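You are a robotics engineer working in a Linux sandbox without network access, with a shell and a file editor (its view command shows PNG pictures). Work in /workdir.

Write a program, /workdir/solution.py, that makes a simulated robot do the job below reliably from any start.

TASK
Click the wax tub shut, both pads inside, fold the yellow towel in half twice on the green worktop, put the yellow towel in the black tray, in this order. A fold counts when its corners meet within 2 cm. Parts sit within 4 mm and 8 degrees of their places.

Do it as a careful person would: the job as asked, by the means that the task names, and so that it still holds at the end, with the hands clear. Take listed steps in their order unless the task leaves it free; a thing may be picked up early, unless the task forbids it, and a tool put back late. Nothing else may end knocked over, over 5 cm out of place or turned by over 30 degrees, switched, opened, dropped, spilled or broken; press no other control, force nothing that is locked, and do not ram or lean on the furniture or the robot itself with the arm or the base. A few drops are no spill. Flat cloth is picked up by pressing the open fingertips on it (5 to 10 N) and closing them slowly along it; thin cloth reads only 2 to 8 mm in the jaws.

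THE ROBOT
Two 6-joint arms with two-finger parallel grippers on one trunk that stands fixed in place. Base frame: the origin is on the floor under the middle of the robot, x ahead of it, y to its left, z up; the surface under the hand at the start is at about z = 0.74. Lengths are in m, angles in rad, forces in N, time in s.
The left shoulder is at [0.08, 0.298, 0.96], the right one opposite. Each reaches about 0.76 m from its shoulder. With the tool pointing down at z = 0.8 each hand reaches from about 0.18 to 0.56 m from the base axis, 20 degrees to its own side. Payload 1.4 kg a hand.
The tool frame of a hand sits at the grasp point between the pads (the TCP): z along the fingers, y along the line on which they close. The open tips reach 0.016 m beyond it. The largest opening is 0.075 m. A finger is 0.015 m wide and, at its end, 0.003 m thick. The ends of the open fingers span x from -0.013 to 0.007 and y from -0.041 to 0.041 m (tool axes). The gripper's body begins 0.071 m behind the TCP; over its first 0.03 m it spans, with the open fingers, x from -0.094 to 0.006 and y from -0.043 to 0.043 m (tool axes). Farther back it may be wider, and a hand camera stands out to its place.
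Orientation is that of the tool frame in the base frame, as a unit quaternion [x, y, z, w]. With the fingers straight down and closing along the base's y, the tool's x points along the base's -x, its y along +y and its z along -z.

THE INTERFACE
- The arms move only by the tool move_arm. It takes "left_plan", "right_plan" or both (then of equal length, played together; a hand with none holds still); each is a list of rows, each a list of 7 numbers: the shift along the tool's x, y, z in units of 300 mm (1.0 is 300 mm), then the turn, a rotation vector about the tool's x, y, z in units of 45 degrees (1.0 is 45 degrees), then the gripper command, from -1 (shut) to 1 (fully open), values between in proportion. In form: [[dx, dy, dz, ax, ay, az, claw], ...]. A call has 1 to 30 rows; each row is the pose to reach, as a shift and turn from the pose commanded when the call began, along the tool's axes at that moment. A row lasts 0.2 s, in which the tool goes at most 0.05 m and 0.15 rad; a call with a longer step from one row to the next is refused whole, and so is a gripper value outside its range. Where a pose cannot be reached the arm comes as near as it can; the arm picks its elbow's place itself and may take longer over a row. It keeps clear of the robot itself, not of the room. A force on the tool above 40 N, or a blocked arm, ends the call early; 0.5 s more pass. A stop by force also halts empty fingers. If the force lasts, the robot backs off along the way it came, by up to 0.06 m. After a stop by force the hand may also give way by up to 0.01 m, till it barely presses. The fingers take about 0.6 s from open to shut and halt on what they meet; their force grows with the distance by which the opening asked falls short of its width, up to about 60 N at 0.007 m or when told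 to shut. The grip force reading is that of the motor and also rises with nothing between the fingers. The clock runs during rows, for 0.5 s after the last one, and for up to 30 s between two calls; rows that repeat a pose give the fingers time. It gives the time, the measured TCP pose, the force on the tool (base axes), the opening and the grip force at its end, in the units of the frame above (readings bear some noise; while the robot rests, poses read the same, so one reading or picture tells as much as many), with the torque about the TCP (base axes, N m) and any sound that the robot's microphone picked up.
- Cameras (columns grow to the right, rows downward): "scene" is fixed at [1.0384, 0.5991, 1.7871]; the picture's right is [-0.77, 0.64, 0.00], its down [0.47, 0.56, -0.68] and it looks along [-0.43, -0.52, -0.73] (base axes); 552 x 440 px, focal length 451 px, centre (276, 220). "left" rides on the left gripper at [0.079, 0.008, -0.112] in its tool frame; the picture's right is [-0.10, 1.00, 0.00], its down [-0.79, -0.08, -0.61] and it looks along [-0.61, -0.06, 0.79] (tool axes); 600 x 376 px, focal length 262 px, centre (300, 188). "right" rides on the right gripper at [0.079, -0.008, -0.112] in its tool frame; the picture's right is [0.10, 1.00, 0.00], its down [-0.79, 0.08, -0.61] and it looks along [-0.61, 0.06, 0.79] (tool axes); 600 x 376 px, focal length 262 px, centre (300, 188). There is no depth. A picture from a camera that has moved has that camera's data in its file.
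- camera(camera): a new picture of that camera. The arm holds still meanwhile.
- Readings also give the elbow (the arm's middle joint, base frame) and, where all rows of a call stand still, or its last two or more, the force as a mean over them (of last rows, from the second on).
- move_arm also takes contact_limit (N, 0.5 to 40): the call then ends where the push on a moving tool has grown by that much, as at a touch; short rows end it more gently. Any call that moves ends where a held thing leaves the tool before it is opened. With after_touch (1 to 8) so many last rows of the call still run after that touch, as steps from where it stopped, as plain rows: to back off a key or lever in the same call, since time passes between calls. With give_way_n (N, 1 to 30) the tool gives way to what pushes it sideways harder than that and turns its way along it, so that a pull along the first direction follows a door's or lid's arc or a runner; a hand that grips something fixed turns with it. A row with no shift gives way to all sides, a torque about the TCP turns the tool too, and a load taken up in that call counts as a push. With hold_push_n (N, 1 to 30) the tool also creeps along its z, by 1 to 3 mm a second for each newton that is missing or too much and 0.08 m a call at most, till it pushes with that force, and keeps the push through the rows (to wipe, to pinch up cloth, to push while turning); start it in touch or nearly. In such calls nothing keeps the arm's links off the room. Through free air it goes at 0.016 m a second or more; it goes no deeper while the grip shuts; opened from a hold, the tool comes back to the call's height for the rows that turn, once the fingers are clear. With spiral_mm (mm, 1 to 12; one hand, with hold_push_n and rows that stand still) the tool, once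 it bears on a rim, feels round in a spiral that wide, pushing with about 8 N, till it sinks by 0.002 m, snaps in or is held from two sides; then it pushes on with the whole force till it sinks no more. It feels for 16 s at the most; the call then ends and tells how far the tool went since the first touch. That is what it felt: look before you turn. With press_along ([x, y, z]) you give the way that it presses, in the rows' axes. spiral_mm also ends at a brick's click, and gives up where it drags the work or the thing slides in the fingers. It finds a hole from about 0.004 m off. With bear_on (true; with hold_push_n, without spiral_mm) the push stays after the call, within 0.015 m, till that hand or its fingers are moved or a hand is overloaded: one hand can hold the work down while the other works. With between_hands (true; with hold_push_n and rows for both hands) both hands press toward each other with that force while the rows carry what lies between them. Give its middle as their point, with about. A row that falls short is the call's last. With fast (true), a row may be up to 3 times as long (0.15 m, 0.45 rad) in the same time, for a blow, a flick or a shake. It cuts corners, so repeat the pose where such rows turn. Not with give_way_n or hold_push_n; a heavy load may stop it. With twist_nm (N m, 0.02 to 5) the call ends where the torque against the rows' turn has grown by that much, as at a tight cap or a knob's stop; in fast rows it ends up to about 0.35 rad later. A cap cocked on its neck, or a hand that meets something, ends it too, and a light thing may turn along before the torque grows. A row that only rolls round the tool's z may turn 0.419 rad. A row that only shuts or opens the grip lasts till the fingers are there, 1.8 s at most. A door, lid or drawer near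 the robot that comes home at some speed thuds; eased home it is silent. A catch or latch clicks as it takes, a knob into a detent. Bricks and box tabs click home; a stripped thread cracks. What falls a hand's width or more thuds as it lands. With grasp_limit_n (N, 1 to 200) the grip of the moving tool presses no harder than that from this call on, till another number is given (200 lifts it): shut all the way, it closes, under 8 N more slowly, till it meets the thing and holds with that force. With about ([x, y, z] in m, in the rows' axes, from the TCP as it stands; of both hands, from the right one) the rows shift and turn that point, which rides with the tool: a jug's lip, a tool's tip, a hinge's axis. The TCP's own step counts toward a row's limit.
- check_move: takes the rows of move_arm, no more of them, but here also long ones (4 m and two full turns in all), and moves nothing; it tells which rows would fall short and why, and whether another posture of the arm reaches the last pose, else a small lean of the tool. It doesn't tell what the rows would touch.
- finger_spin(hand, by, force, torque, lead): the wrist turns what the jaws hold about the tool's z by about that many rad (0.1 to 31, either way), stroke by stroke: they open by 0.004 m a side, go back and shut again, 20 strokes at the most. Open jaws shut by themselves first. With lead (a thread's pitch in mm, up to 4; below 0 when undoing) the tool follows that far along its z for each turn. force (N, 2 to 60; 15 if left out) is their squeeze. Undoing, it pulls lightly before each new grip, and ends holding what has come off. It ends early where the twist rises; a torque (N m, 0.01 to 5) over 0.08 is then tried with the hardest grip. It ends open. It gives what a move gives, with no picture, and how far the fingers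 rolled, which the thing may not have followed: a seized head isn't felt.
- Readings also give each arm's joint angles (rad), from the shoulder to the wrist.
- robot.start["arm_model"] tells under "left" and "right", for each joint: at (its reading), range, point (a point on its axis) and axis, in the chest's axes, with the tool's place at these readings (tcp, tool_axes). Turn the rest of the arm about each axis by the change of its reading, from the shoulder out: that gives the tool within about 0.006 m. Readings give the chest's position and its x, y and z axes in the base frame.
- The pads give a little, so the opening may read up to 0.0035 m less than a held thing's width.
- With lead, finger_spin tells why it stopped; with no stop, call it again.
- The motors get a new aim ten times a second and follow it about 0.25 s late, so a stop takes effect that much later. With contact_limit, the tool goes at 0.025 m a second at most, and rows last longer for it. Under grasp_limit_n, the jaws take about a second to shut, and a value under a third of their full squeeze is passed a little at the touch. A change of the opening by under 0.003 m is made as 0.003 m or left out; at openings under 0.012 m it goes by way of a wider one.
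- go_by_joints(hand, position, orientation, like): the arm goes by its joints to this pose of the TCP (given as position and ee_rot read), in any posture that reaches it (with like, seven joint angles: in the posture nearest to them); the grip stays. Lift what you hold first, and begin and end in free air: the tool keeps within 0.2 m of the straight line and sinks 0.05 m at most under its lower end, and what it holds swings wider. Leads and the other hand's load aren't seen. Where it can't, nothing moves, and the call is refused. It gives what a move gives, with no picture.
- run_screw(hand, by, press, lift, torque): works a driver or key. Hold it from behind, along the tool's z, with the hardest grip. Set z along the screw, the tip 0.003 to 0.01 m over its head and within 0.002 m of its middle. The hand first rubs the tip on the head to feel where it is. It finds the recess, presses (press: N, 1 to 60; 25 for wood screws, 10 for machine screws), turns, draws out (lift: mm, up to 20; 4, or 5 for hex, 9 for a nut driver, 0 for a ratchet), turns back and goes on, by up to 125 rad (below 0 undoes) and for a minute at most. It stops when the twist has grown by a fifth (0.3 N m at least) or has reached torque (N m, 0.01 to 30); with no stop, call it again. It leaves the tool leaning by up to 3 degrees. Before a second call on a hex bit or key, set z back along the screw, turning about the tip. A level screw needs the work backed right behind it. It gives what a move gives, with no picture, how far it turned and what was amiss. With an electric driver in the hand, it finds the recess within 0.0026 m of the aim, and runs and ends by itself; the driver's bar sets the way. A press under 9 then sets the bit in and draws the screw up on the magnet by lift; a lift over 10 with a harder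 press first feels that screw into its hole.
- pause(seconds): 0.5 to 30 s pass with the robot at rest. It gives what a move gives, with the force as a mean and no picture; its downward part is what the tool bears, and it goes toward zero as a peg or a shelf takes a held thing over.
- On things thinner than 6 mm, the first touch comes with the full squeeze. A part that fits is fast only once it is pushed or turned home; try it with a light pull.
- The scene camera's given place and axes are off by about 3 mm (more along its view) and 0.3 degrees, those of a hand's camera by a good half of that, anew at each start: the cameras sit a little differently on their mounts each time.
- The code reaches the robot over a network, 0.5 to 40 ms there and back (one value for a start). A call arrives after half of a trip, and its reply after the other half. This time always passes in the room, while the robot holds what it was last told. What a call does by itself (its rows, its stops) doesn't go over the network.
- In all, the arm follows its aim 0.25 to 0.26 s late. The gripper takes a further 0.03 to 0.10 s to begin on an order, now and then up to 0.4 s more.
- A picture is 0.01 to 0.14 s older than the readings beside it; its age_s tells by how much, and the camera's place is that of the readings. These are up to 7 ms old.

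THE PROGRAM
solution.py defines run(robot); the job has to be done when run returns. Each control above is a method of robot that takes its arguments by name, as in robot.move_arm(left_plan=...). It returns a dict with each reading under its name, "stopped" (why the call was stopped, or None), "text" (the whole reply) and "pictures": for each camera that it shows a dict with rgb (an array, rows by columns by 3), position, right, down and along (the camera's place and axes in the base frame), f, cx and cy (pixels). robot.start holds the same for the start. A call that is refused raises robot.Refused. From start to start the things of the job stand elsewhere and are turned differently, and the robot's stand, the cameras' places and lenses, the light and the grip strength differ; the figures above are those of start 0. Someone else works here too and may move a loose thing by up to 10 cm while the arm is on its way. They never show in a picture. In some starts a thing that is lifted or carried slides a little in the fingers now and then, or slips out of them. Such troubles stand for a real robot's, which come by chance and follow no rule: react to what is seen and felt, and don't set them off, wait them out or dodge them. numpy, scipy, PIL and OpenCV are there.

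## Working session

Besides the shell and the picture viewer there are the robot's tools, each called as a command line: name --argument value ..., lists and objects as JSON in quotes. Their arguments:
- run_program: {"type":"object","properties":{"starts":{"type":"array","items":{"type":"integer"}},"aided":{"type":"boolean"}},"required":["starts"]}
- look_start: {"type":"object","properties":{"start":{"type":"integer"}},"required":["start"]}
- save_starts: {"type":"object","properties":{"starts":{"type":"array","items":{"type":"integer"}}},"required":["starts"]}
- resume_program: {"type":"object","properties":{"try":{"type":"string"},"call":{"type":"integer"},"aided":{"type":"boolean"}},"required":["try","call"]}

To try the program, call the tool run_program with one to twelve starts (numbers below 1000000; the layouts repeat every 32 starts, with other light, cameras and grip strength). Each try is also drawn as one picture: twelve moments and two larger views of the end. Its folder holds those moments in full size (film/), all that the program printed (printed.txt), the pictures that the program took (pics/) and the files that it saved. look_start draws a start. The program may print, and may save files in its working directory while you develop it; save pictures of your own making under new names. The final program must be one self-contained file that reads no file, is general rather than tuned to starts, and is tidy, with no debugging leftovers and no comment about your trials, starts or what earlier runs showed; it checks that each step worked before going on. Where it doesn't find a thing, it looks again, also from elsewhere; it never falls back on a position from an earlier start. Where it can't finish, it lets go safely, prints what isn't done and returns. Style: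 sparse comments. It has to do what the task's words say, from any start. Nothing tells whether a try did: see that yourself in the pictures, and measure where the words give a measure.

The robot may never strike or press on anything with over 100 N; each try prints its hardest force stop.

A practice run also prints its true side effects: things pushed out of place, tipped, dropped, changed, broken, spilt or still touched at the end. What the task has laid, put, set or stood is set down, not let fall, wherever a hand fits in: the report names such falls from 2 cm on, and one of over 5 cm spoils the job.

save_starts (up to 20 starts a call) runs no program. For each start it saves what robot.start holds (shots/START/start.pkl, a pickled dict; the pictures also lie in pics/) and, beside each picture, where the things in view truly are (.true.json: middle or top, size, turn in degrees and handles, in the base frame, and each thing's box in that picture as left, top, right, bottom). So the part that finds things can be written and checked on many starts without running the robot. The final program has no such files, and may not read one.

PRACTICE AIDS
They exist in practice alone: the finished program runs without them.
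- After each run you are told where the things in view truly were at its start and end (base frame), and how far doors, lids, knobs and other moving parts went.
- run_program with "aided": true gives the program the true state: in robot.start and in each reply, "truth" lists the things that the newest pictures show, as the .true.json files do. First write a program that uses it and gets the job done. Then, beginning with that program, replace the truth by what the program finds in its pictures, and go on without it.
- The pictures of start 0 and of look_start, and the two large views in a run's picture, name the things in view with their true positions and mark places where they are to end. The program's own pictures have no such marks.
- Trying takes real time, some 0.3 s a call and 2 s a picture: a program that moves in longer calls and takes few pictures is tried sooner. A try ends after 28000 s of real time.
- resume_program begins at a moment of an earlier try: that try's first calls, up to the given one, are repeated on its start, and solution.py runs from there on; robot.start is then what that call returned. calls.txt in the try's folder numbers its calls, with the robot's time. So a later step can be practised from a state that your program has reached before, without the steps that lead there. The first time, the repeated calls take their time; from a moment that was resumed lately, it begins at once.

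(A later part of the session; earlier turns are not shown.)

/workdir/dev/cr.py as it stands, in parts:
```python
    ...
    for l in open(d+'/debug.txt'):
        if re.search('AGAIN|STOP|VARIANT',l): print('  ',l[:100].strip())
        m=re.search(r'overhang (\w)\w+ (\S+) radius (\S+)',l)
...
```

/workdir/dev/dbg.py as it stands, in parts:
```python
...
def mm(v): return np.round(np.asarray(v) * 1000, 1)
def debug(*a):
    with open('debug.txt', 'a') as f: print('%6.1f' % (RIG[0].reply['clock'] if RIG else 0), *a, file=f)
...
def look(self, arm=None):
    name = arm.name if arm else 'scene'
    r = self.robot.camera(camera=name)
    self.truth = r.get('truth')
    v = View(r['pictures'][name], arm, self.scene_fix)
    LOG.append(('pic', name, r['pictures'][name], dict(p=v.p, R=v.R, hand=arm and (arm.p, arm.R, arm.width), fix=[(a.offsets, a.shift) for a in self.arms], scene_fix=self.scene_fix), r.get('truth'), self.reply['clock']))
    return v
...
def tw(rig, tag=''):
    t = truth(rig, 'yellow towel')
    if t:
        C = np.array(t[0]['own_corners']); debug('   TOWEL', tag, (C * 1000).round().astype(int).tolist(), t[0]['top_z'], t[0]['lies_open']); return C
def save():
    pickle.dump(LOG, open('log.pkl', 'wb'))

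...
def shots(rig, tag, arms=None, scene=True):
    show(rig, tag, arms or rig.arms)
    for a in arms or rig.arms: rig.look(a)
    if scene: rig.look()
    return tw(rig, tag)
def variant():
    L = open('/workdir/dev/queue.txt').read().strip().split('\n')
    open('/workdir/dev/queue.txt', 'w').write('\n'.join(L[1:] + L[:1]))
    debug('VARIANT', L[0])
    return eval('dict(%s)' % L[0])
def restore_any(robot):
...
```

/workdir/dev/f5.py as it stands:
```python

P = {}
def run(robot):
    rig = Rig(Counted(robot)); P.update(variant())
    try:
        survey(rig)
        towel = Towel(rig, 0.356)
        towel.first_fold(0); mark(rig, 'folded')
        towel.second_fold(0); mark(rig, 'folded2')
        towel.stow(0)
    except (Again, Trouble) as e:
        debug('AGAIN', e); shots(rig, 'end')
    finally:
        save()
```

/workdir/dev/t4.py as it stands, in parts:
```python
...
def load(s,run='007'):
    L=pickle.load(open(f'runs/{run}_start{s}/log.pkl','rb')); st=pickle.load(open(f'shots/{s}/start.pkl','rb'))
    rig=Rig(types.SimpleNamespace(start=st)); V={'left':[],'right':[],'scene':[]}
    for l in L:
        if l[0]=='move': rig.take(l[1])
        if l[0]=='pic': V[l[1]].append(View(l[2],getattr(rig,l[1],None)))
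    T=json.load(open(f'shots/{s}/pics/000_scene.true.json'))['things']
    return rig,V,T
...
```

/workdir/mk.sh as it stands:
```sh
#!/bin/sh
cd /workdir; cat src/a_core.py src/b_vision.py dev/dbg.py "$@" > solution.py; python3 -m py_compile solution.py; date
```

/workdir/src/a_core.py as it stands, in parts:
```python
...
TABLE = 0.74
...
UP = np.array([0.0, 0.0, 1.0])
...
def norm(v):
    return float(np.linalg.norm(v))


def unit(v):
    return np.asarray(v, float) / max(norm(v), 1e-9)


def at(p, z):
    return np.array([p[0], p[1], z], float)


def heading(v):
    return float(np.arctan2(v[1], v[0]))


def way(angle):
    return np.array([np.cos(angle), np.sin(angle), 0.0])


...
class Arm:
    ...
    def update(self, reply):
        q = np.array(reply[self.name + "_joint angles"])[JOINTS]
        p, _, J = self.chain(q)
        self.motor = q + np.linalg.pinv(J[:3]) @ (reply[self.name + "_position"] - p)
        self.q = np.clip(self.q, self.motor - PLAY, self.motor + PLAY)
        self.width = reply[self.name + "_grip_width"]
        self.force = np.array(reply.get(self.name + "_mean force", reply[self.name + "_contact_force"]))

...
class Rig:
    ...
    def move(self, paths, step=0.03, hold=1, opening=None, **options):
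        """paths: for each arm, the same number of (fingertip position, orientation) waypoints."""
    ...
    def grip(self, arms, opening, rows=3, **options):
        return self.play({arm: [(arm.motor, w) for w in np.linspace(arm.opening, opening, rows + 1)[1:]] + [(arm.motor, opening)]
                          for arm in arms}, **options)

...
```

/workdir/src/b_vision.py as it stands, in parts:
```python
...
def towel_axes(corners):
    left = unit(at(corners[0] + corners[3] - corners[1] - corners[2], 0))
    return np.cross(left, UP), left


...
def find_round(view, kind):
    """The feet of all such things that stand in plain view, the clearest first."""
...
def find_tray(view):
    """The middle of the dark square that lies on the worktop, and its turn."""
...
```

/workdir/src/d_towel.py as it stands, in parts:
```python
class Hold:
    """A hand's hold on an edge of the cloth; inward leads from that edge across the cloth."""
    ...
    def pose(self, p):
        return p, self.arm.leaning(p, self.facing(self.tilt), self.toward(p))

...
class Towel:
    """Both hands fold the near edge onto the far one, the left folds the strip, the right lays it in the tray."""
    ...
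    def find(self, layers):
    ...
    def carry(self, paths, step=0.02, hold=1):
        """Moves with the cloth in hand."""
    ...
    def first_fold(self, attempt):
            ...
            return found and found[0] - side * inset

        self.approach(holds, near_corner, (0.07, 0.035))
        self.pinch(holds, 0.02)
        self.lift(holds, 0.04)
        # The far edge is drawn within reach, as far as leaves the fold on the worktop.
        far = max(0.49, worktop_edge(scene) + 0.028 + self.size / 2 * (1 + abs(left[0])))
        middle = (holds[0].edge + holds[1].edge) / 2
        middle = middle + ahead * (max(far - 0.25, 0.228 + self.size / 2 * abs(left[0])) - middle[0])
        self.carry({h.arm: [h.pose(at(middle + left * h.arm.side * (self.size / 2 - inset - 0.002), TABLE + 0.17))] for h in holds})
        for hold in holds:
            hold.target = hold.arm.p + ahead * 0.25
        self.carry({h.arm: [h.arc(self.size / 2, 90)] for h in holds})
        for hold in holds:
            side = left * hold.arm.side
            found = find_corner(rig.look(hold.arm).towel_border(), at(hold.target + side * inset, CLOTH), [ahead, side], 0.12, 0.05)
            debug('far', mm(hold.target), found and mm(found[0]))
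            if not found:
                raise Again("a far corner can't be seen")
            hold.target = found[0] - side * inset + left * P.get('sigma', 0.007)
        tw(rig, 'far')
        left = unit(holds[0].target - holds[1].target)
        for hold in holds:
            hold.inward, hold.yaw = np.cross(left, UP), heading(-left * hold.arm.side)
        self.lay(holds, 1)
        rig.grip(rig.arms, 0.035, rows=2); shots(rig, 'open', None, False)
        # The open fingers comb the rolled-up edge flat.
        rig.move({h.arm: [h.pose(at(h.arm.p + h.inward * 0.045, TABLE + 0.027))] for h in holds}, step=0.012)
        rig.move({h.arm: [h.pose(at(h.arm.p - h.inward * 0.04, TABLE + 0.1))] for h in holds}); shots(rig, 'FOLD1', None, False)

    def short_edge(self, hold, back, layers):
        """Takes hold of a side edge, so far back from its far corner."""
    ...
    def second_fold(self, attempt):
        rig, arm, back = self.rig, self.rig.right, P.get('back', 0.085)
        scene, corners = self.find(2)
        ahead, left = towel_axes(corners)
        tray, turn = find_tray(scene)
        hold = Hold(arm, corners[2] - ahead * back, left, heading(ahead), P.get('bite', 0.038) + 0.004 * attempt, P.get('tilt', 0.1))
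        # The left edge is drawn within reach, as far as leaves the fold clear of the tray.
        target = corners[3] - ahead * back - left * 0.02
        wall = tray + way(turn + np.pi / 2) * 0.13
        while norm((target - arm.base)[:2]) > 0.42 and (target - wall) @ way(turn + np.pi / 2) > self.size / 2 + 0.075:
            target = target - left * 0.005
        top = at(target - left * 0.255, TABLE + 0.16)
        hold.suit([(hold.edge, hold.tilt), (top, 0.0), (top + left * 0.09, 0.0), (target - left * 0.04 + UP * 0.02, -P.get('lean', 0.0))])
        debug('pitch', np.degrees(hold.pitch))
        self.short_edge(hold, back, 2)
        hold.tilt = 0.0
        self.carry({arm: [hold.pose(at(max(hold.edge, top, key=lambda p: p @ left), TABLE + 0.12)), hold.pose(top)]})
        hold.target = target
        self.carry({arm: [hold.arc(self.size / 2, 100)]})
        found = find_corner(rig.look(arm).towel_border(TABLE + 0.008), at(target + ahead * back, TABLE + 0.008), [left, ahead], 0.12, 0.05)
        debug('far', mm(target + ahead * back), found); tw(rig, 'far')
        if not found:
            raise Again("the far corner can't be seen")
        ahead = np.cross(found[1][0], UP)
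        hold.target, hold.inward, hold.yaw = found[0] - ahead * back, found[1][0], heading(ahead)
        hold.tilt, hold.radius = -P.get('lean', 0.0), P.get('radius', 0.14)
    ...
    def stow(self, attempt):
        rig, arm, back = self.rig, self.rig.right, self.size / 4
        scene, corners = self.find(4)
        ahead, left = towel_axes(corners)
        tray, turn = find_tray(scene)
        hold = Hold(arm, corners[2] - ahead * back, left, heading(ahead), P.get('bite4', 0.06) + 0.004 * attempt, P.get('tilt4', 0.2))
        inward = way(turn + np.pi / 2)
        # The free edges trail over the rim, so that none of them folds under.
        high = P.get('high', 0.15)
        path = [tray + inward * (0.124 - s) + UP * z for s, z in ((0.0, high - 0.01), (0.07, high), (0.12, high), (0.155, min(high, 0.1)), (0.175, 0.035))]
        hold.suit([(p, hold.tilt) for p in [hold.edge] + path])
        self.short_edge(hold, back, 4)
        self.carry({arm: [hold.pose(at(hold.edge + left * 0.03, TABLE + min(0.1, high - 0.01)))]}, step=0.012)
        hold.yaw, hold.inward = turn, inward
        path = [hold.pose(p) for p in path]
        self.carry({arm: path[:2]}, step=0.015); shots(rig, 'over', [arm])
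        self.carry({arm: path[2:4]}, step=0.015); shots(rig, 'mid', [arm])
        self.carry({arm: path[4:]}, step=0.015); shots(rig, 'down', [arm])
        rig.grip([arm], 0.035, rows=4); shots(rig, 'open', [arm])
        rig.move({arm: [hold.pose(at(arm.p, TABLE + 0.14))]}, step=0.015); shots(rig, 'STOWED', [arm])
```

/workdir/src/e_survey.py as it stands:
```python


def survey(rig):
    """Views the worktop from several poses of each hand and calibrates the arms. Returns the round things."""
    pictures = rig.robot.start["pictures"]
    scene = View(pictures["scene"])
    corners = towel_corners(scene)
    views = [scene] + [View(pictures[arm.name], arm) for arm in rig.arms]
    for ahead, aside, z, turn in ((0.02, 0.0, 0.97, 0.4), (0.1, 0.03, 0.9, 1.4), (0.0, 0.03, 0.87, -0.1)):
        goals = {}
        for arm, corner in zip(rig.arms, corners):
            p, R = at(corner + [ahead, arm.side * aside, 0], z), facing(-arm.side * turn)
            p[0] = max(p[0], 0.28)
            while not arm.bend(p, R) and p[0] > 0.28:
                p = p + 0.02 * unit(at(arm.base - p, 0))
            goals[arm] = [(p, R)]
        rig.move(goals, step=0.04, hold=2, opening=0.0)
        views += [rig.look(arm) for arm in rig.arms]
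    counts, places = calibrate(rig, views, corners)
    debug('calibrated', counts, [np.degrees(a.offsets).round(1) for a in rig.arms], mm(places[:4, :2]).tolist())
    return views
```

View /workdir/dev/v.png

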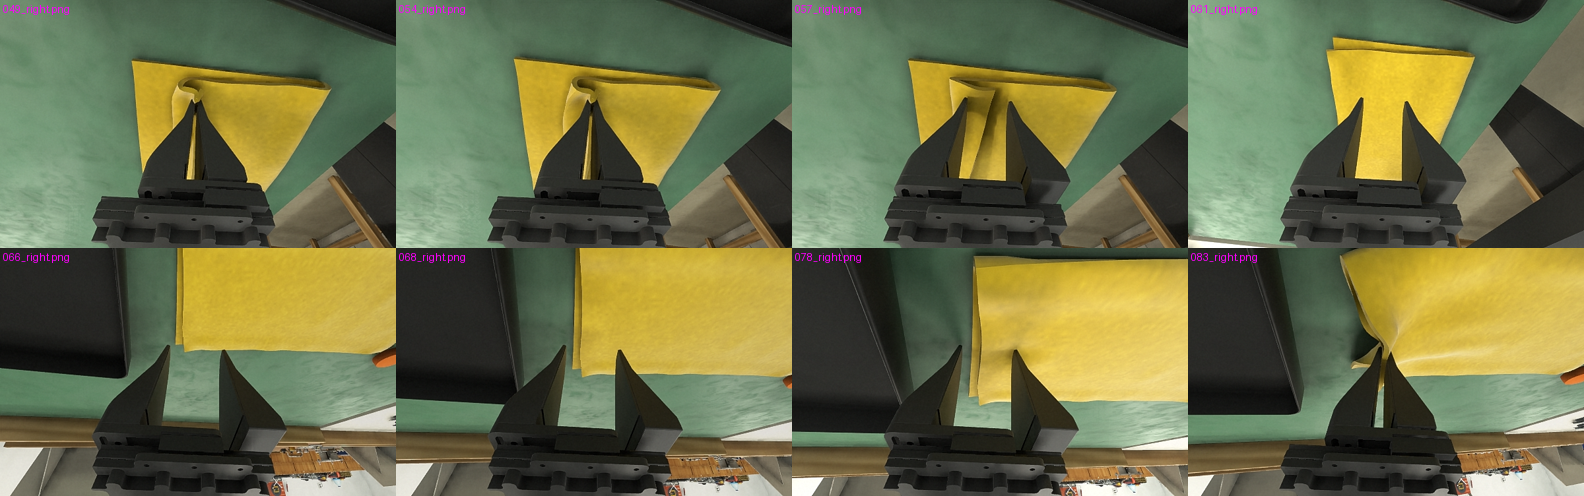

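```bash
cd /workdir && cat > dev/f7.py <<'E'

P = {}
def run(robot):
    rig, path = restore_any(robot); P.update(variant())
    try:
        towel = Towel(rig, 0.356); arm = rig.right
        for bite, tilt in P['list']:
            scene, corners = towel.find(2)
            ahead, left = towel_axes(corners)
            hold = Hold(arm, corners[2] - ahead * 0.082, left, heading(ahead), bite, tilt)
            hold.pitch = P.get('pitch', 0.3)
            C0 = tw(rig)
            towel.short_edge(hold, 0.082, 2)
            p0 = arm.p
            towel.carry({arm: [hold.pose(at(p0 + left * 0.02, TABLE + 0.1))]})
            C1 = tw(rig); w = arm.width
            towel.carry({arm: [hold.pose(at(p0 - left * 0.012, TABLE + 0.015))]}, step=0.012)
            rig.grip([arm], 0.055, rows=2)
            rig.move({arm: [hold.pose(at(arm.p, TABLE + 0.1))]}); rig.look(arm)
            C2 = tw(rig)
            debug('RES', bite, tilt, 'w %.1f' % mm(w), 'before', mm(C0[1] - C0[2]), 'z', mm(C1[1:3, 2]), 'after', mm(C2[1] - C2[2]))
    except (Again, Trouble) as e:
        debug('AGAIN', e); shots(rig, 'end')
    finally:
        save()
E
cat > dev/queue.txt <<'E'
list=[(.038,.1),(.048,.14),(.038,.2),(.048,.2),(.056,.14),(.048,.08)]
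list=[(.048,.2),(.038,.2),(.048,.14),(.038,.1),(.048,.08),(.056,.14)]
list=[(.056,.14),(.048,.08),(.038,.1),(.048,.14),(.048,.2),(.038,.2)]
list=[(.048,.14),(.056,.14),(.048,.2),(.048,.08),(.038,.2),(.038,.1)]
E
./mk.sh src/d_towel.py src/e_survey.py dev/f7.py; grep MARK runs/029_*/debug.txt | cut -c6- | tr -s ' '
```

```text
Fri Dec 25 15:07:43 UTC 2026
029_start1/debug.txt: 54.6 MARK folded 54
029_start1/debug.txt: 96.0 MARK folded2 82
029_start12/debug.txt: 43.5 MARK folded 46
029_start12/debug.txt: 87.6 MARK folded2 78
029_start19/debug.txt: 55.9 MARK folded 51
029_start19/debug.txt: 90.9 MARK folded2 78
029_start20/debug.txt: 50.6 MARK folded 50
029_start20/debug.txt: 94.2 MARK folded2 76
029_start22/debug.txt: 52.6 MARK folded 47
029_start22/debug.txt: 92.2 MARK folded2 73
029_start26/debug.txt: 58.7 MARK folded 61
029_start26/debug.txt: 94.1 MARK folded2 86
029_start4/debug.txt: 52.7 MARK folded 47
029_start4/debug.txt: 92.7 MARK folded2 76
029_start9/debug.txt: 51.8 MARK folded 47
029_start9/debug.txt: 81.8 MARK folded2 72
```

resume_program --try "029_start1" --call 54 --aided true

```text
start 1: the program ran to its end; ended at 224 s after 113 calls; force stops 0; side effects: none; picture: runs/030_start1/film.png
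truly, at the start (base frame, m): wax tub middle [0.474, 0.49, 0.772], turned -164.0 degrees; wax pad middle [0.36, 0.364, 0.748], turned -97.0 degrees; wax pad middle [0.516, 0.244, 0.748], turned 112.0 degrees; tub lid middle [0.497, 0.383, 0.747], turned -170.0 degrees; yellow towel middle [0.548, 0.026, 0.744], its own corners [[0.344, 0.162, 0.744], [0.402, -0.176, 0.743], [0.754, -0.119, 0.745], [0.692, 0.231, 0.744]], 98% lying open; green worktop top [0.652, 0.0, 0.74], turned -90.0 degrees; black tray top [0.51, -0.35, 0.744], turned -90.0 degrees
truly, at the end (base frame, m): wax tub middle [0.474, 0.49, 0.772], turned -164.0 degrees; wax pad middle [0.36, 0.364, 0.748], turned -97.0 degrees; wax pad middle [0.516, 0.244, 0.748], turned 112.0 degrees; tub lid middle [0.497, 0.383, 0.747], turned -170.0 degrees; yellow towel middle [0.46, -0.057, 0.746], its own corners [[0.521, 0.125, 0.749], [0.56, -0.229, 0.753], [0.559, -0.219, 0.743], [0.524, 0.136, 0.743]], 51% lying open; green worktop top [0.652, 0.0, 0.74], turned -90.0 degrees; black tray top [0.526, -0.376, 0.744], turned -90.0 degrees; black tray middle [0.526, -0.376, 0.76], turned -90.0 degrees
```

resume_program --try "029_start12" --call 46 --aided true

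```text
start 12: the program ran to its end; ended at 175 s after 87 calls; force stops 0; side effects: wax tray is still touched; picture: runs/031_start12/film.png
truly, at the start (base frame, m): wax tub middle [0.291, 0.423, 0.772], turned 179.0 degrees; wax pad middle [0.339, 0.567, 0.748], turned 116.0 degrees; wax pad middle [0.33, 0.327, 0.748], turned -132.0 degrees; tub lid middle [0.546, 0.355, 0.747], turned 164.0 degrees; yellow towel middle [0.479, 0.054, 0.744], its own corners [[0.289, 0.209, 0.744], [0.315, -0.134, 0.743], [0.671, -0.109, 0.745], [0.641, 0.245, 0.744]], 98% lying open; green worktop top [0.552, 0.05, 0.74], turned -90.0 degrees; black tray top [0.41, -0.3, 0.744], turned -90.0 degrees; black tray middle [0.41, -0.3, 0.76], turned -90.0 degrees
truly, at the end (base frame, m): wax tub middle [0.291, 0.423, 0.772], turned 179.0 degrees; wax pad middle [0.339, 0.567, 0.748], turned 116.0 degrees; wax pad middle [0.33, 0.327, 0.748], turned -132.0 degrees; tub lid middle [0.546, 0.355, 0.747], turned 164.0 degrees; yellow towel middle [0.404, -0.002, 0.746], its own corners [[0.475, 0.177, 0.749], [0.491, -0.176, 0.749], [0.494, -0.172, 0.744], [0.478, 0.183, 0.743]], 50% lying open; green worktop top [0.552, 0.05, 0.74], turned -90.0 degrees; black tray top [0.414, -0.308, 0.744], turned -91.0 degrees; black tray middle [0.414, -0.308, 0.76], turned -91.0 degrees
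```

resume_program --try "029_start4" --call 47 --aided true

```text
start 4: the program ran to its end; ended at 255 s after 135 calls; force stops 0; side effects: wax tray was pushed out of place; picture: runs/032_start4/film.png
truly, at the start (base frame, m): wax tub middle [0.419, 0.174, 0.772], turned 169.0 degrees; wax pad middle [0.602, 0.212, 0.748], turned 180.0 degrees; wax pad middle [0.515, 0.113, 0.748], turned 36.0 degrees; tub lid middle [0.298, 0.3, 0.747], turned 16.0 degrees; yellow towel middle [0.476, -0.146, 0.744], its own corners [[0.281, 0.003, 0.744], [0.318, -0.339, 0.743], [0.673, -0.303, 0.745], [0.632, 0.05, 0.744]], 98% lying open; green worktop top [0.602, -0.15, 0.74], turned -90.0 degrees; black tray top [0.46, -0.5, 0.744], turned -90.0 degrees; red tray middle [0.36, 0.76, 0.753], turned -90.0 degrees
truly, at the end (base frame, m): wax tub middle [0.419, 0.174, 0.772], turned 169.0 degrees; wax pad middle [0.602, 0.212, 0.748], turned 180.0 degrees; wax pad middle [0.515, 0.113, 0.748], turned 36.0 degrees; tub lid middle [0.298, 0.3, 0.747], turned 16.0 degrees; yellow towel middle [0.402, -0.248, 0.746], its own corners [[0.486, -0.071, 0.749], [0.485, -0.423, 0.753], [0.47, -0.425, 0.746], [0.49, -0.071, 0.743]], 49% lying open; green worktop top [0.602, -0.15, 0.74], turned -90.0 degrees; black tray top [0.481, -0.562, 0.744], turned -84.0 degrees; black tray middle [0.481, -0.562, 0.76], turned -84.0 degrees; red tray middle [0.36, 0.76, 0.753], turned -90.0 degrees
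```

resume_program --try "029_start9" --call 47 --aided true

```text
start 9: the program ran to its end; ended at 148 s after 66 calls; force stops 0; side effects: none; picture: runs/033_start9/film.png
truly, at the start (base frame, m): wax tub middle [0.337, 0.311, 0.772], turned 58.0 degrees; wax pad middle [0.194, 0.422, 0.748], turned -1.0 degrees; wax pad middle [0.479, 0.297, 0.748], turned -117.0 degrees; tub lid middle [0.306, 0.437, 0.747], turned -92.0 degrees; yellow towel middle [0.501, 0.014, 0.744], its own corners [[0.3, 0.155, 0.744], [0.351, -0.185, 0.743], [0.704, -0.135, 0.745], [0.649, 0.216, 0.744]], 97% lying open; green worktop top [0.502, 0.0, 0.74], turned -90.0 degrees; black tray top [0.36, -0.35, 0.744], turned -90.0 degrees
truly, at the end (base frame, m): wax tub middle [0.337, 0.311, 0.772], turned 58.0 degrees; wax pad middle [0.194, 0.422, 0.748], turned -1.0 degrees; wax pad middle [0.479, 0.297, 0.748], turned -117.0 degrees; tub lid middle [0.306, 0.437, 0.747], turned -92.0 degrees; yellow towel middle [0.425, -0.038, 0.747], its own corners [[0.477, 0.148, 0.749], [0.534, -0.194, 0.756], [0.526, -0.201, 0.744], [0.482, 0.149, 0.743]], 48% lying open; green worktop top [0.502, 0.0, 0.74], turned -90.0 degrees; black tray top [0.376, -0.333, 0.744], turned -89.0 degrees; black tray middle [0.376, -0.333, 0.76], turned -89.0 degrees
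```

```bash
cd /workdir && for r in 030 031 032 033; do grep -hE "RES |AGAIN" runs/${r}_*/debug.txt | cut -c8- | tr -s ' '; echo; done
```

```text
RES 0.038 0.1 w 5.1 before [ 4. 15. 10.] z [848. 823.] after [ 8. 11. 10.]
RES 0.048 0.14 w 6.7 before [ 8. 11. 10.] z [835. 822.] after [ 9. 10. 10.]
RES 0.038 0.2 w 4.1 before [ 9. 10. 10.] z [804. 746.] after [ 1. -8. 10.]
RES 0.048 0.2 w 8.1 before [ 1. -8. 10.] z [834. 823.] after [ 0. -10. 10.]
AGAIN the towel has slipped

RES 0.048 0.2 w 5.5 before [ 2. 11. 4.] z [829. 826.] after [6. 7. 4.]
RES 0.038 0.2 w 2.8 before [6. 7. 4.] z [823. 746.] after [-9. -5. 5.]
RES 0.048 0.14 w 6.9 before [-9. -5. 5.] z [857. 813.] after [-3. -6. 5.]
AGAIN the towel has slipped

RES 0.056 0.14 w 6.3 before [ 3. 17. 7.] z [827. 815.] after [10. 8. 6.]
RES 0.048 0.08 w 7.7 before [10. 8. 6.] z [832. 821.] after [8. 7. 5.]
RES 0.038 0.1 w 7.1 before [8. 7. 5.] z [818. 809.] after [7. 5. 5.]
RES 0.048 0.14 w 7.4 before [7. 5. 5.] z [840. 832.] after [13. 4. 6.]
RES 0.048 0.2 w 7.6 before [13. 4. 6.] z [834. 832.] after [16. 4. 6.]
RES 0.038 0.2 w 7.8 before [16. 4. 6.] z [832. 830.] after [15. 2. 7.]

RES 0.048 0.14 w 6.2 before [ 4. 16. 13.] z [855. 838.] after [ 7. 9. 14.]
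RES 0.056 0.14 w 7.1 before [ 7. 9. 14.] z [850. 832.] after [ 6. 10. 13.]
AGAIN the towel has slipped
```

```bash
cd /workdir && ls shots | head -3; ls shots/0/pics; python3 - <<'E'
import json,glob,numpy as np
for s in range(32):
    T={}
    for f in glob.glob(f'shots/{s}/pics/*.true.json'):
        j=json.load(open(f)); j=j if isinstance(j,list) else j.get('things',j)
        for t in j: T.setdefault(t['name']+('' if t['name']!='wax pad' else str(round(t['centre'][0],2))),t)
    C=np.array(T['yellow towel']['own_corners'])[:,:2]; tr=np.array(T['black tray'].get('centre') or T['black tray']['top'])[:2]; tub=np.array(T['wax tub']['centre'])[:2]
    ahead=C[3]+C[2]-C[0]-C[1]; ahead/=np.linalg.norm(ahead); left=np.array([-ahead[1],ahead[0]])
    edge=tr[0]-.193; far=max(.49,edge+.028+.178*(1+abs(left[0])))
    mid=(C[2]+C[3])/2; d=(far-mid[0])/ahead[0]; F=C[2:]+ahead*d
    pin=F[0]-ahead*.082; sp=F[0]-ahead*.185
    print(s,'yaw %2.0f drag %3.0f gap0 %3.0f  pin gap %3.0f spine gap %3.0f | tub gap %3.0f ahead %4.0f'%(np.degrees(np.arctan2(ahead[1],ahead[0])),-d*1e3,(C[1,1]-tr[1]-.13)*1e3,(pin[1]-tr[1]-.13)*1e3,(sp[1]-tr[1]-.13)*1e3,((tub-C[3])@left-.03)*1e3,(tub-F[1])@ahead*1e3))
E
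```

```text
0
1
10
000_left.json
000_left.png
000_left.true.json
000_right.json
000_right.png
000_right.true.json
000_scene.json
000_scene.png
000_scene.true.json
0 yaw  6 drag 184 gap0  32  pin gap  36 spine gap  25 | tub gap 257 ahead   78
1 yaw 10 drag 171 gap0  44  pin gap  56 spine gap  38 | tub gap 264 ahead    3
2 yaw  6 drag 201 gap0  30  pin gap  33 spine gap  21 | tub gap 274 ahead  -14
3 yaw 12 drag 157 gap0  30  pin gap  48 spine gap  27 | tub gap 114 ahead  -40
4 yaw  7 drag 160 gap0  31  pin gap  39 spine gap  27 | tub gap 118 ahead  -37
5 yaw  9 drag 137 gap0  35  pin gap  50 spine gap  34 | tub gap  98 ahead -102
6 yaw  8 drag 210 gap0  30  pin gap  33 spine gap  19 | tub gap 227 ahead  -95
7 yaw  9 drag 149 gap0  44  pin gap  57 spine gap  42 | tub gap  12 ahead -120
8 yaw  6 drag 200 gap0  34  pin gap  35 spine gap  25 | tub gap 271 ahead  115
9 yaw  9 drag 189 gap0  35  pin gap  43 spine gap  27 | tub gap 113 ahead -105
10 yaw  3 drag 187 gap0  74  pin gap  72 spine gap  67 | tub gap   4 ahead -221
11 yaw  7 drag 189 gap0  53  pin gap  57 spine gap  45 | tub gap   6 ahead -151
12 yaw  5 drag 167 gap0  36  pin gap  40 spine gap  31 | tub gap 177 ahead -167
13 yaw -2 drag 240 gap0  75  pin gap  68 spine gap  70 | tub gap  12 ahead -175
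14 yaw 10 drag 146 gap0  39  pin gap  54 spine gap  37 | tub gap  70 ahead   51
15 yaw 11 drag 180 gap0  24  pin gap  35 spine gap  16 | tub gap 160 ahead -151
16 yaw  4 drag 133 gap0  83  pin gap  86 spine gap  80 | tub gap  81 ahead -153
17 yaw  4 drag 227 gap0  78  pin gap  75 spine gap  68 | tub gap  13 ahead   55
18 yaw  6 drag 152 gap0  30  pin gap  37 spine gap  26 | tub gap 117 ahead   36
19 yaw  8 drag 223 gap0  40  pin gap  41 spine gap  26 | tub gap 292 ahead   12
20 yaw  6 drag 145 gap0  51  pin gap  59 spine gap  48 | tub gap 119 ahead -103
21 yaw  9 drag 144 gap0  29  pin gap  42 spine gap  27 | tub gap  84 ahead -157
22 yaw  8 drag 119 gap0  28  pin gap  42 spine gap  29 | tub gap 315 ahead -114
23 yaw 12 drag 209 gap0  18  pin gap  25 spine gap   4 | tub gap  97 ahead -126
24 yaw  8 drag 135 gap0  43  pin gap  55 spine gap  41 | tub gap  27 ahead   40
25 yaw  7 drag 204 gap0  50  pin gap  52 spine gap  39 | tub gap 282 ahead -149
26 yaw  8 drag 139 gap0  32  pin gap  44 spine gap  30 | tub gap 246 ahead  140
27 yaw 14 drag 197 gap0  21  pin gap  34 spine gap   9 | tub gap 162 ahead   35
28 yaw 14 drag 121 gap0  39  pin gap  69 spine gap  45 | tub gap 275 ahead   41
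29 yaw  7 drag 155 gap0  59  pin gap  68 spine gap  55 | tub gap   9 ahead -192
30 yaw  8 drag 151 gap0  27  pin gap  39 spine gap  24 | tub gap 239 ahead  -37
31 yaw  7 drag 190 gap0  73  pin gap  78 spine gap  65 | tub gap  43 ahead -147
```

```bash
cd /workdir && python3 - <<'E'
s=open('src/d_towel.py').read()
s=s.replace('''        middle = middle + ahead * (max(far - 0.25, 0.228 + self.size / 2 * abs(left[0])) - middle[0])
        self.carry({h.arm: [h.pose(at(middle + left * h.arm.side * (self.size / 2 - inset - 0.002), TABLE + 0.17))] for h in holds})
''','''        middle = middle + ahead * (max(far - 0.25, 0.228 + self.size / 2 * abs(left[0])) - middle[0])
        # It is also drawn sideways, to leave room beside the tray and the tub.
        tray, turn = find_tray(scene)
        room = (middle + ahead * 0.17 - left * self.size / 2 - tray) @ way(turn + np.pi / 2) - 0.13
        shift = max(0.052 - room, 0.0)
        for foot in find_round(scene, "tub"):
            shift = min(shift, (foot - middle) @ left - self.size / 2 - 0.05)
        debug('room', mm(room), 'shift', mm(shift))
        middle = middle + left * np.clip(shift, -0.02, 0.04)
        apart = norm(holds[0].edge - holds[1].edge) + 0.004
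        self.carry({h.arm: [h.pose(at(middle + left * h.arm.side * apart / 2, TABLE + 0.17))] for h in holds})
''')
s=s.replace('''            hold.target = found[0] - side * inset + left * P.get('sigma', 0.007)
        tw(rig, 'far')
        left = unit(holds[0].target - holds[1].target)
        for hold in holds:
            hold.inward, hold.yaw = np.cross(left, UP), heading(-left * hold.arm.side)
''','''            hold.target = found[0]
        tw(rig, 'far')
        left = unit(holds[0].target - holds[1].target)
        # The top layer goes a little to the left; it will lie inside the second fold and gain on the outer one.
        middle = (holds[0].target + holds[1].target) / 2 + left * P.get('sigma', 0.005)
        for hold in holds:
            hold.target = middle + left * hold.arm.side * apart / 2
            hold.inward, hold.yaw = np.cross(left, UP), heading(-left * hold.arm.side)
''')
s=s.replace("P.get('back', 0.085)","P.get('back', 0.082)").replace("P.get('bite', 0.038) + 0.004 * attempt, P.get('tilt', 0.1)","P.get('bite', 0.048) + 0.004 * attempt, P.get('tilt', 0.13)")
s=s.replace("P.get('lean', 0.0)","P.get('lean', 0.2)").replace("P.get('bite4', 0.06) + 0.004 * attempt","P.get('bite4', 0.068)").replace("P.get('high', 0.15)","P.get('high', 0.09)").replace("(0.155, min(high, 0.1)), (0.175, 0.035)","(0.15, high - 0.01), (0.165, 0.035)")
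s=s.replace('''        self.short_edge(hold, back, 2)
''','''        self.short_edge(hold, back, 2)
        if arm.width < 0.005:
            debug('THIN')
''')
open('src/d_towel.py','w').write(s)
E
printf 'radius=.128,high=.09,tilt4=.2\nradius=.136,high=.07,tilt4=.2\nradius=.144,high=.09,tilt4=.1\nradius=.128,high=.07,tilt4=.1\nradius=.136,high=.09,tilt4=.2\nradius=.144,high=.07,tilt4=.2\n' > dev/queue.txt; sed -i "s/if re.search('AGAIN|STOP|VARIANT',l)/if re.search('AGAIN|STOP(?!.*left the tool)|VARIANT|THIN',l)/" dev/cr.py; ./mk.sh src/d_towel.py src/e_survey.py dev/f5.py
```

```text
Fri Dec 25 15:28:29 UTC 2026
```

run_program --starts '[23,27,10,11,13,6,15,2,7,0,17,28]' --aided true

```text
start 23: the program ran to its end; ended at 159 s after 119 calls; force stops 0; side effects: none; picture: runs/034_start23/film.png
truly, at the start (base frame, m): wax tub middle [0.305, 0.269, 0.772], turned 70.0 degrees; wax pad middle [0.513, 0.287, 0.748], turned 16.0 degrees; wax pad middle [0.473, 0.436, 0.748], turned 115.0 degrees; tub lid middle [0.309, 0.426, 0.747], turned -157.0 degrees; yellow towel middle [0.521, 0.004, 0.744], its own corners [[0.313, 0.134, 0.744], [0.381, -0.202, 0.743], [0.731, -0.135, 0.745], [0.659, 0.213, 0.744]], 98% lying open; green worktop top [0.552, 0.0, 0.74], turned -90.0 degrees; black tray top [0.41, -0.35, 0.744], turned -90.0 degrees; black tray middle [0.41, -0.35, 0.76], turned -90.0 degrees
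truly, at the end (base frame, m): wax tub middle [0.305, 0.269, 0.772], turned 70.0 degrees; wax pad middle [0.513, 0.287, 0.748], turned 16.0 degrees; wax pad middle [0.473, 0.436, 0.748], turned 115.0 degrees; tub lid middle [0.309, 0.426, 0.747], turned -157.0 degrees; yellow towel middle [0.408, -0.362, 0.756], its own corners [[0.494, -0.282, 0.751], [0.507, -0.281, 0.749], [0.514, -0.306, 0.758], [0.486, -0.278, 0.748]], 27% lying open; green worktop top [0.552, 0.0, 0.74], turned -90.0 degrees; black tray top [0.41, -0.35, 0.744], turned -90.0 degrees; black tray middle [0.41, -0.35, 0.76], turned -90.0 degrees

start 27: the program ran to its end; ended at 118 s after 97 calls; force stops 0; side effects: none; picture: runs/034_start27/film.png
truly, at the start (base frame, m): wax tub middle [0.435, 0.223, 0.772], turned -26.0 degrees; wax pad middle [0.321, 0.062, 0.748], turned -19.0 degrees; wax pad middle [0.578, 0.117, 0.748], turned -74.0 degrees; tub lid middle [0.398, 0.321, 0.747], turned 70.0 degrees; yellow towel middle [0.509, -0.138, 0.744], its own corners [[0.297, -0.015, 0.744], [0.376, -0.349, 0.743], [0.724, -0.269, 0.745], [0.639, 0.076, 0.744]], 98% lying open; green worktop top [0.552, -0.15, 0.74], turned -90.0 degrees; black tray top [0.41, -0.5, 0.744], turned -90.0 degrees; red tray middle [0.31, 0.76, 0.753], turned -90.0 degrees; black tray middle [0.41, -0.5, 0.76], turned -90.0 degrees
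truly, at the end (base frame, m): wax tub middle [0.435, 0.223, 0.772], turned -26.0 degrees; wax pad middle [0.321, 0.062, 0.748], turned -19.0 degrees; wax pad middle [0.578, 0.117, 0.748], turned -74.0 degrees; tub lid middle [0.398, 0.321, 0.747], turned 70.0 degrees; yellow towel middle [0.414, -0.515, 0.756], its own corners [[0.504, -0.453, 0.752], [0.513, -0.428, 0.747], [0.514, -0.438, 0.76], [0.502, -0.448, 0.747]], 27% lying open; green worktop top [0.552, -0.15, 0.74], turned -90.0 degrees; black tray top [0.41, -0.5, 0.744], turned -90.0 degrees; black tray middle [0.41, -0.5, 0.76], turned -90.0 degrees

start 10: the program ran to its end; ended at 115 s after 101 calls; force stops 0; side effects: none; picture: runs/034_start10/film.png
truly, at the start (base frame, m): wax tub middle [0.26, 0.135, 0.772], turned 89.0 degrees; wax pad middle [0.366, 0.168, 0.748], turned 50.0 degrees; wax pad middle [0.507, 0.201, 0.748], turned -69.0 degrees; tub lid middle [0.209, 0.361, 0.747], turned -91.0 degrees; yellow towel middle [0.499, -0.065, 0.744], its own corners [[0.315, 0.097, 0.744], [0.327, -0.246, 0.743], [0.684, -0.236, 0.745], [0.669, 0.119, 0.744]], 98% lying open; green worktop top [0.502, -0.1, 0.74], turned -90.0 degrees; black tray top [0.36, -0.45, 0.744], turned -90.0 degrees; black tray middle [0.36, -0.45, 0.76], turned -90.0 degrees
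truly, at the end (base frame, m): wax tub middle [0.26, 0.135, 0.772], turned 89.0 degrees; wax pad middle [0.366, 0.168, 0.748], turned 50.0 degrees; wax pad middle [0.507, 0.201, 0.748], turned -69.0 degrees; tub lid middle [0.209, 0.361, 0.747], turned -91.0 degrees; yellow towel middle [0.368, -0.47, 0.756], its own corners [[0.451, -0.389, 0.753], [0.454, -0.378, 0.753], [0.455, -0.394, 0.765], [0.453, -0.387, 0.747]], 26% lying open; green worktop top [0.502, -0.1, 0.74], turned -90.0 degrees; black tray top [0.36, -0.45, 0.744], turned -90.0 degrees; black tray middle [0.36, -0.45, 0.76], turned -90.0 degrees

start 11: the program ran to its end; ended at 19 s after 19 calls; force stops 0; side effects: none; picture: runs/034_start11/film.png
truly, at the start (base frame, m): wax tub middle [0.314, 0.168, 0.772], turned -32.0 degrees; wax pad middle [0.527, 0.285, 0.748], turned -125.0 degrees; wax pad middle [0.435, 0.248, 0.748], turned 85.0 degrees; tub lid middle [0.469, 0.447, 0.747], turned 31.0 degrees; yellow towel middle [0.502, -0.023, 0.744], its own corners [[0.306, 0.124, 0.744], [0.345, -0.217, 0.743], [0.7, -0.179, 0.745], [0.656, 0.174, 0.744]], 98% lying open; green worktop top [0.552, -0.05, 0.74], turned -90.0 degrees; black tray top [0.41, -0.4, 0.744], turned -90.0 degrees; black tray middle [0.41, -0.4, 0.76], turned -90.0 degrees
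truly, at the end (base frame, m): wax tub middle [0.314, 0.168, 0.772], turned -32.0 degrees; wax pad middle [0.527, 0.285, 0.748], turned -125.0 degrees; wax pad middle [0.435, 0.248, 0.748], turned 85.0 degrees; tub lid middle [0.469, 0.447, 0.747], turned 31.0 degrees; yellow towel middle [0.502, -0.023, 0.744], its own corners [[0.306, 0.124, 0.744], [0.345, -0.217, 0.743], [0.7, -0.179, 0.745], [0.656, 0.174, 0.744]], 98% lying open; green worktop top [0.552, -0.05, 0.74], turned -90.0 degrees; black tray top [0.41, -0.4, 0.744], turned -90.0 degrees; black tray middle [0.41, -0.4, 0.76], turned -90.0 degrees

start 13: the program ran to its end; ended at 126 s after 103 calls; force stops 0; side effects: none; picture: runs/034_start13/film.png
truly, at the start (base frame, m): wax tub middle [0.321, 0.298, 0.772], turned 103.0 degrees; wax pad middle [0.533, 0.477, 0.748], turned 91.0 degrees; wax pad middle [0.515, 0.34, 0.748], turned 45.0 degrees; tub lid middle [0.343, 0.492, 0.747], turned -7.0 degrees; yellow towel middle [0.552, 0.073, 0.744], its own corners [[0.38, 0.248, 0.744], [0.368, -0.095, 0.743], [0.725, -0.111, 0.745], [0.734, 0.245, 0.744]], 98% lying open; green worktop top [0.602, 0.05, 0.74], turned -90.0 degrees; black tray top [0.46, -0.3, 0.744], turned -90.0 degrees; black tray middle [0.46, -0.3, 0.76], turned -90.0 degrees
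truly, at the end (base frame, m): wax tub middle [0.321, 0.298, 0.772], turned 103.0 degrees; wax pad middle [0.533, 0.477, 0.748], turned 91.0 degrees; wax pad middle [0.515, 0.34, 0.748], turned 45.0 degrees; tub lid middle [0.343, 0.492, 0.747], turned -7.0 degrees; yellow towel middle [0.455, -0.318, 0.756], its own corners [[0.532, -0.247, 0.752], [0.548, -0.218, 0.747], [0.549, -0.232, 0.76], [0.536, -0.249, 0.747]], 28% lying open; green worktop top [0.602, 0.05, 0.74], turned -90.0 degrees; black tray top [0.46, -0.3, 0.744], turned -90.0 degrees; black tray middle [0.46, -0.3, 0.76], turned -90.0 degrees

start 6: the program ran to its end; ended at 127 s after 107 calls; force stops 0; side effects: none; picture: runs/034_start6/film.png
truly, at the start (base frame, m): wax tub middle [0.393, 0.368, 0.772], turned -162.0 degrees; wax pad middle [0.691, 0.274, 0.748], turned 167.0 degrees; wax pad middle [0.41, 0.271, 0.748], turned 81.0 degrees; tub lid middle [0.443, 0.183, 0.747], turned 58.0 degrees; yellow towel middle [0.58, -0.044, 0.744], its own corners [[0.381, 0.1, 0.744], [0.426, -0.24, 0.743], [0.781, -0.196, 0.745], [0.731, 0.156, 0.744]], 98% lying open; green worktop top [0.652, -0.05, 0.74], turned -90.0 degrees; black tray top [0.51, -0.4, 0.744], turned -90.0 degrees
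truly, at the end (base frame, m): wax tub middle [0.393, 0.368, 0.772], turned -162.0 degrees; wax pad middle [0.691, 0.274, 0.748], turned 167.0 degrees; wax pad middle [0.41, 0.271, 0.748], turned 81.0 degrees; tub lid middle [0.443, 0.183, 0.747], turned 58.0 degrees; yellow towel middle [0.506, -0.415, 0.757], its own corners [[0.594, -0.345, 0.752], [0.605, -0.335, 0.747], [0.606, -0.342, 0.761], [0.593, -0.348, 0.747]], 27% lying open; green worktop top [0.652, -0.05, 0.74], turned -90.0 degrees; black tray top [0.51, -0.4, 0.744], turned -90.0 degrees; black tray middle [0.51, -0.4, 0.76], turned -90.0 degrees

start 15: the program ran to its end; ended at 115 s after 100 calls; force stops 0; side effects: none; picture: runs/034_start15/film.png
truly, at the start (base frame, m): wax tub middle [0.274, 0.189, 0.772], turned -72.0 degrees; wax pad middle [0.563, 0.268, 0.748], turned 122.0 degrees; wax pad middle [0.241, 0.109, 0.748], turned -9.0 degrees; tub lid middle [0.316, 0.079, 0.747], turned -176.0 degrees; yellow towel middle [0.492, -0.143, 0.744], its own corners [[0.287, -0.008, 0.744], [0.347, -0.346, 0.743], [0.699, -0.286, 0.745], [0.634, 0.064, 0.744]], 98% lying open; green worktop top [0.502, -0.15, 0.74], turned -90.0 degrees; black tray top [0.36, -0.5, 0.744], turned -90.0 degrees; black tray middle [0.36, -0.5, 0.76], turned -90.0 degrees
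truly, at the end (base frame, m): wax tub middle [0.274, 0.189, 0.772], turned -72.0 degrees; wax pad middle [0.563, 0.268, 0.748], turned 122.0 degrees; wax pad middle [0.241, 0.109, 0.748], turned -9.0 degrees; tub lid middle [0.316, 0.079, 0.747], turned -176.0 degrees; yellow towel middle [0.363, -0.522, 0.757], its own corners [[0.449, -0.446, 0.752], [0.457, -0.439, 0.749], [0.459, -0.451, 0.762], [0.445, -0.444, 0.747]], 26% lying open; green worktop top [0.502, -0.15, 0.74], turned -90.0 degrees; black tray top [0.36, -0.5, 0.744], turned -90.0 degrees; black tray middle [0.36, -0.5, 0.76], turned -90.0 degrees

start 2: the program ran to its end; ended at 120 s after 100 calls; force stops 0; side effects: none; picture: runs/034_start2/film.png
truly, at the start (base frame, m): wax tub middle [0.426, 0.425, 0.772], turned 135.0 degrees; wax pad middle [0.539, 0.415, 0.748], turned 43.0 degrees; wax pad middle [0.638, 0.208, 0.748], turned -52.0 degrees; tub lid middle [0.418, 0.275, 0.747], turned 55.0 degrees; yellow towel middle [0.516, -0.048, 0.744], its own corners [[0.322, 0.102, 0.744], [0.357, -0.24, 0.743], [0.712, -0.206, 0.745], [0.673, 0.147, 0.744]], 98% lying open; green worktop top [0.602, -0.05, 0.74], turned -90.0 degrees; black tray top [0.46, -0.4, 0.744], turned -90.0 degrees
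truly, at the end (base frame, m): wax tub middle [0.426, 0.425, 0.772], turned 135.0 degrees; wax pad middle [0.539, 0.415, 0.748], turned 43.0 degrees; wax pad middle [0.638, 0.208, 0.748], turned -52.0 degrees; tub lid middle [0.418, 0.275, 0.747], turned 55.0 degrees; yellow towel middle [0.463, -0.417, 0.756], its own corners [[0.546, -0.34, 0.752], [0.55, -0.325, 0.747], [0.551, -0.337, 0.763], [0.549, -0.341, 0.747]], 27% lying open; green worktop top [0.602, -0.05, 0.74], turned -90.0 degrees; black tray top [0.46, -0.4, 0.744], turned -90.0 degrees; black tray middle [0.46, -0.4, 0.76], turned -90.0 degrees

start 7: the program ran to its end; ended at 118 s after 102 calls; force stops 0; side effects: none; picture: runs/034_start7/film.png
truly, at the start (base frame, m): wax tub middle [0.348, 0.074, 0.772], turned -9.0 degrees; wax pad middle [0.602, 0.16, 0.748], turned -11.0 degrees; wax pad middle [0.492, 0.323, 0.748], turned -154.0 degrees; tub lid middle [0.326, 0.177, 0.747], turned -41.0 degrees; yellow towel middle [0.472, -0.128, 0.744], its own corners [[0.272, 0.014, 0.744], [0.32, -0.326, 0.743], [0.674, -0.278, 0.745], [0.621, 0.073, 0.744]], 98% lying open; green worktop top [0.602, -0.15, 0.74], turned -90.0 degrees; black tray top [0.46, -0.5, 0.744], turned -90.0 degrees; red tray middle [0.36, 0.76, 0.753], turned -90.0 degrees
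truly, at the end (base frame, m): wax tub middle [0.348, 0.074, 0.772], turned -9.0 degrees; wax pad middle [0.602, 0.16, 0.748], turned -11.0 degrees; wax pad middle [0.492, 0.323, 0.748], turned -154.0 degrees; tub lid middle [0.326, 0.177, 0.747], turned -41.0 degrees; yellow towel middle [0.465, -0.516, 0.756], its own corners [[0.55, -0.451, 0.751], [0.553, -0.415, 0.747], [0.557, -0.43, 0.757], [0.554, -0.455, 0.747]], 29% lying open; green worktop top [0.602, -0.15, 0.74], turned -90.0 degrees; black tray top [0.46, -0.5, 0.744], turned -90.0 degrees; black tray middle [0.46, -0.5, 0.76], turned -90.0 degrees

start 0: the program ran to its end; ended at 118 s after 102 calls; force stops 0; side effects: none; picture: runs/034_start0/film.png
truly, at the start (base frame, m): wax tub middle [0.521, 0.421, 0.772], turned -122.0 degrees; wax pad middle [0.546, 0.19, 0.748], turned -23.0 degrees; wax pad middle [0.328, 0.356, 0.748], turned 1.0 degrees; tub lid middle [0.442, 0.222, 0.747], turned 128.0 degrees; yellow towel middle [0.498, -0.047, 0.744], its own corners [[0.304, 0.104, 0.744], [0.338, -0.238, 0.743], [0.693, -0.206, 0.745], [0.656, 0.147, 0.744]], 97% lying open; green worktop top [0.602, -0.05, 0.74], turned -90.0 degrees; black tray top [0.46, -0.4, 0.744], turned -90.0 degrees
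truly, at the end (base frame, m): wax tub middle [0.521, 0.421, 0.772], turned -122.0 degrees; wax pad middle [0.546, 0.19, 0.748], turned -23.0 degrees; wax pad middle [0.328, 0.356, 0.748], turned 1.0 degrees; tub lid middle [0.442, 0.222, 0.747], turned 128.0 degrees; yellow towel middle [0.461, -0.419, 0.756], its own corners [[0.544, -0.336, 0.752], [0.55, -0.333, 0.756], [0.55, -0.346, 0.765], [0.546, -0.334, 0.747]], 26% lying open; green worktop top [0.602, -0.05, 0.74], turned -90.0 degrees; black tray top [0.46, -0.4, 0.744], turned -90.0 degrees; black tray middle [0.46, -0.4, 0.76], turned -90.0 degrees

start 17: the program ran to its end; ended at 120 s after 106 calls; force stops 0; side effects: none; picture: runs/034_start17/film.png
truly, at the start (base frame, m): wax tub middle [0.53, 0.262, 0.772], turned 104.0 degrees; wax pad middle [0.428, 0.327, 0.748], turned 67.0 degrees; wax pad middle [0.315, 0.404, 0.748], turned 23.0 degrees; tub lid middle [0.322, 0.304, 0.747], turned -85.0 degrees; yellow towel middle [0.539, 0.043, 0.744], its own corners [[0.351, 0.201, 0.744], [0.371, -0.142, 0.743], [0.728, -0.124, 0.745], [0.704, 0.231, 0.744]], 98% lying open; green worktop top [0.602, 0.0, 0.74], turned -90.0 degrees; black tray top [0.46, -0.35, 0.744], turned -90.0 degrees; black tray middle [0.46, -0.35, 0.76], turned -90.0 degrees
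truly, at the end (base frame, m): wax tub middle [0.53, 0.262, 0.772], turned 104.0 degrees; wax pad middle [0.428, 0.327, 0.748], turned 67.0 degrees; wax pad middle [0.315, 0.404, 0.748], turned 23.0 degrees; tub lid middle [0.322, 0.304, 0.747], turned -85.0 degrees; yellow towel middle [0.467, -0.374, 0.757], its own corners [[0.55, -0.294, 0.753], [0.561, -0.298, 0.752], [0.565, -0.312, 0.763], [0.559, -0.292, 0.747]], 26% lying open; green worktop top [0.602, 0.0, 0.74], turned -90.0 degrees; black tray top [0.46, -0.35, 0.744], turned -90.0 degrees; black tray middle [0.46, -0.35, 0.76], turned -90.0 degrees

start 28: the program ran to its end; ended at 130 s after 112 calls; force stops 0; side effects: none; picture: runs/034_start28/film.png
truly, at the start (base frame, m): wax tub middle [0.417, 0.42, 0.772], turned 35.0 degrees; wax pad middle [0.484, 0.191, 0.748], turned 110.0 degrees; wax pad middle [0.418, 0.279, 0.748], turned -163.0 degrees; tub lid middle [0.345, 0.186, 0.747], turned -46.0 degrees; yellow towel middle [0.435, -0.071, 0.744], its own corners [[0.223, 0.053, 0.744], [0.301, -0.281, 0.743], [0.649, -0.204, 0.745], [0.566, 0.142, 0.744]], 98% lying open; green worktop top [0.552, -0.1, 0.74], turned -90.0 degrees; black tray top [0.41, -0.45, 0.744], turned -90.0 degrees
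truly, at the end (base frame, m): wax tub middle [0.417, 0.42, 0.772], turned 35.0 degrees; wax pad middle [0.484, 0.191, 0.748], turned 110.0 degrees; wax pad middle [0.418, 0.279, 0.748], turned -163.0 degrees; tub lid middle [0.345, 0.186, 0.747], turned -46.0 degrees; yellow towel middle [0.414, -0.464, 0.756], its own corners [[0.496, -0.379, 0.752], [0.5, -0.373, 0.757], [0.504, -0.39, 0.765], [0.499, -0.381, 0.747]], 26% lying open; green worktop top [0.552, -0.1, 0.74], turned -90.0 degrees; black tray top [0.41, -0.45, 0.744], turned -90.0 degrees; black tray middle [0.41, -0.45, 0.76], turned -90.0 degrees
```

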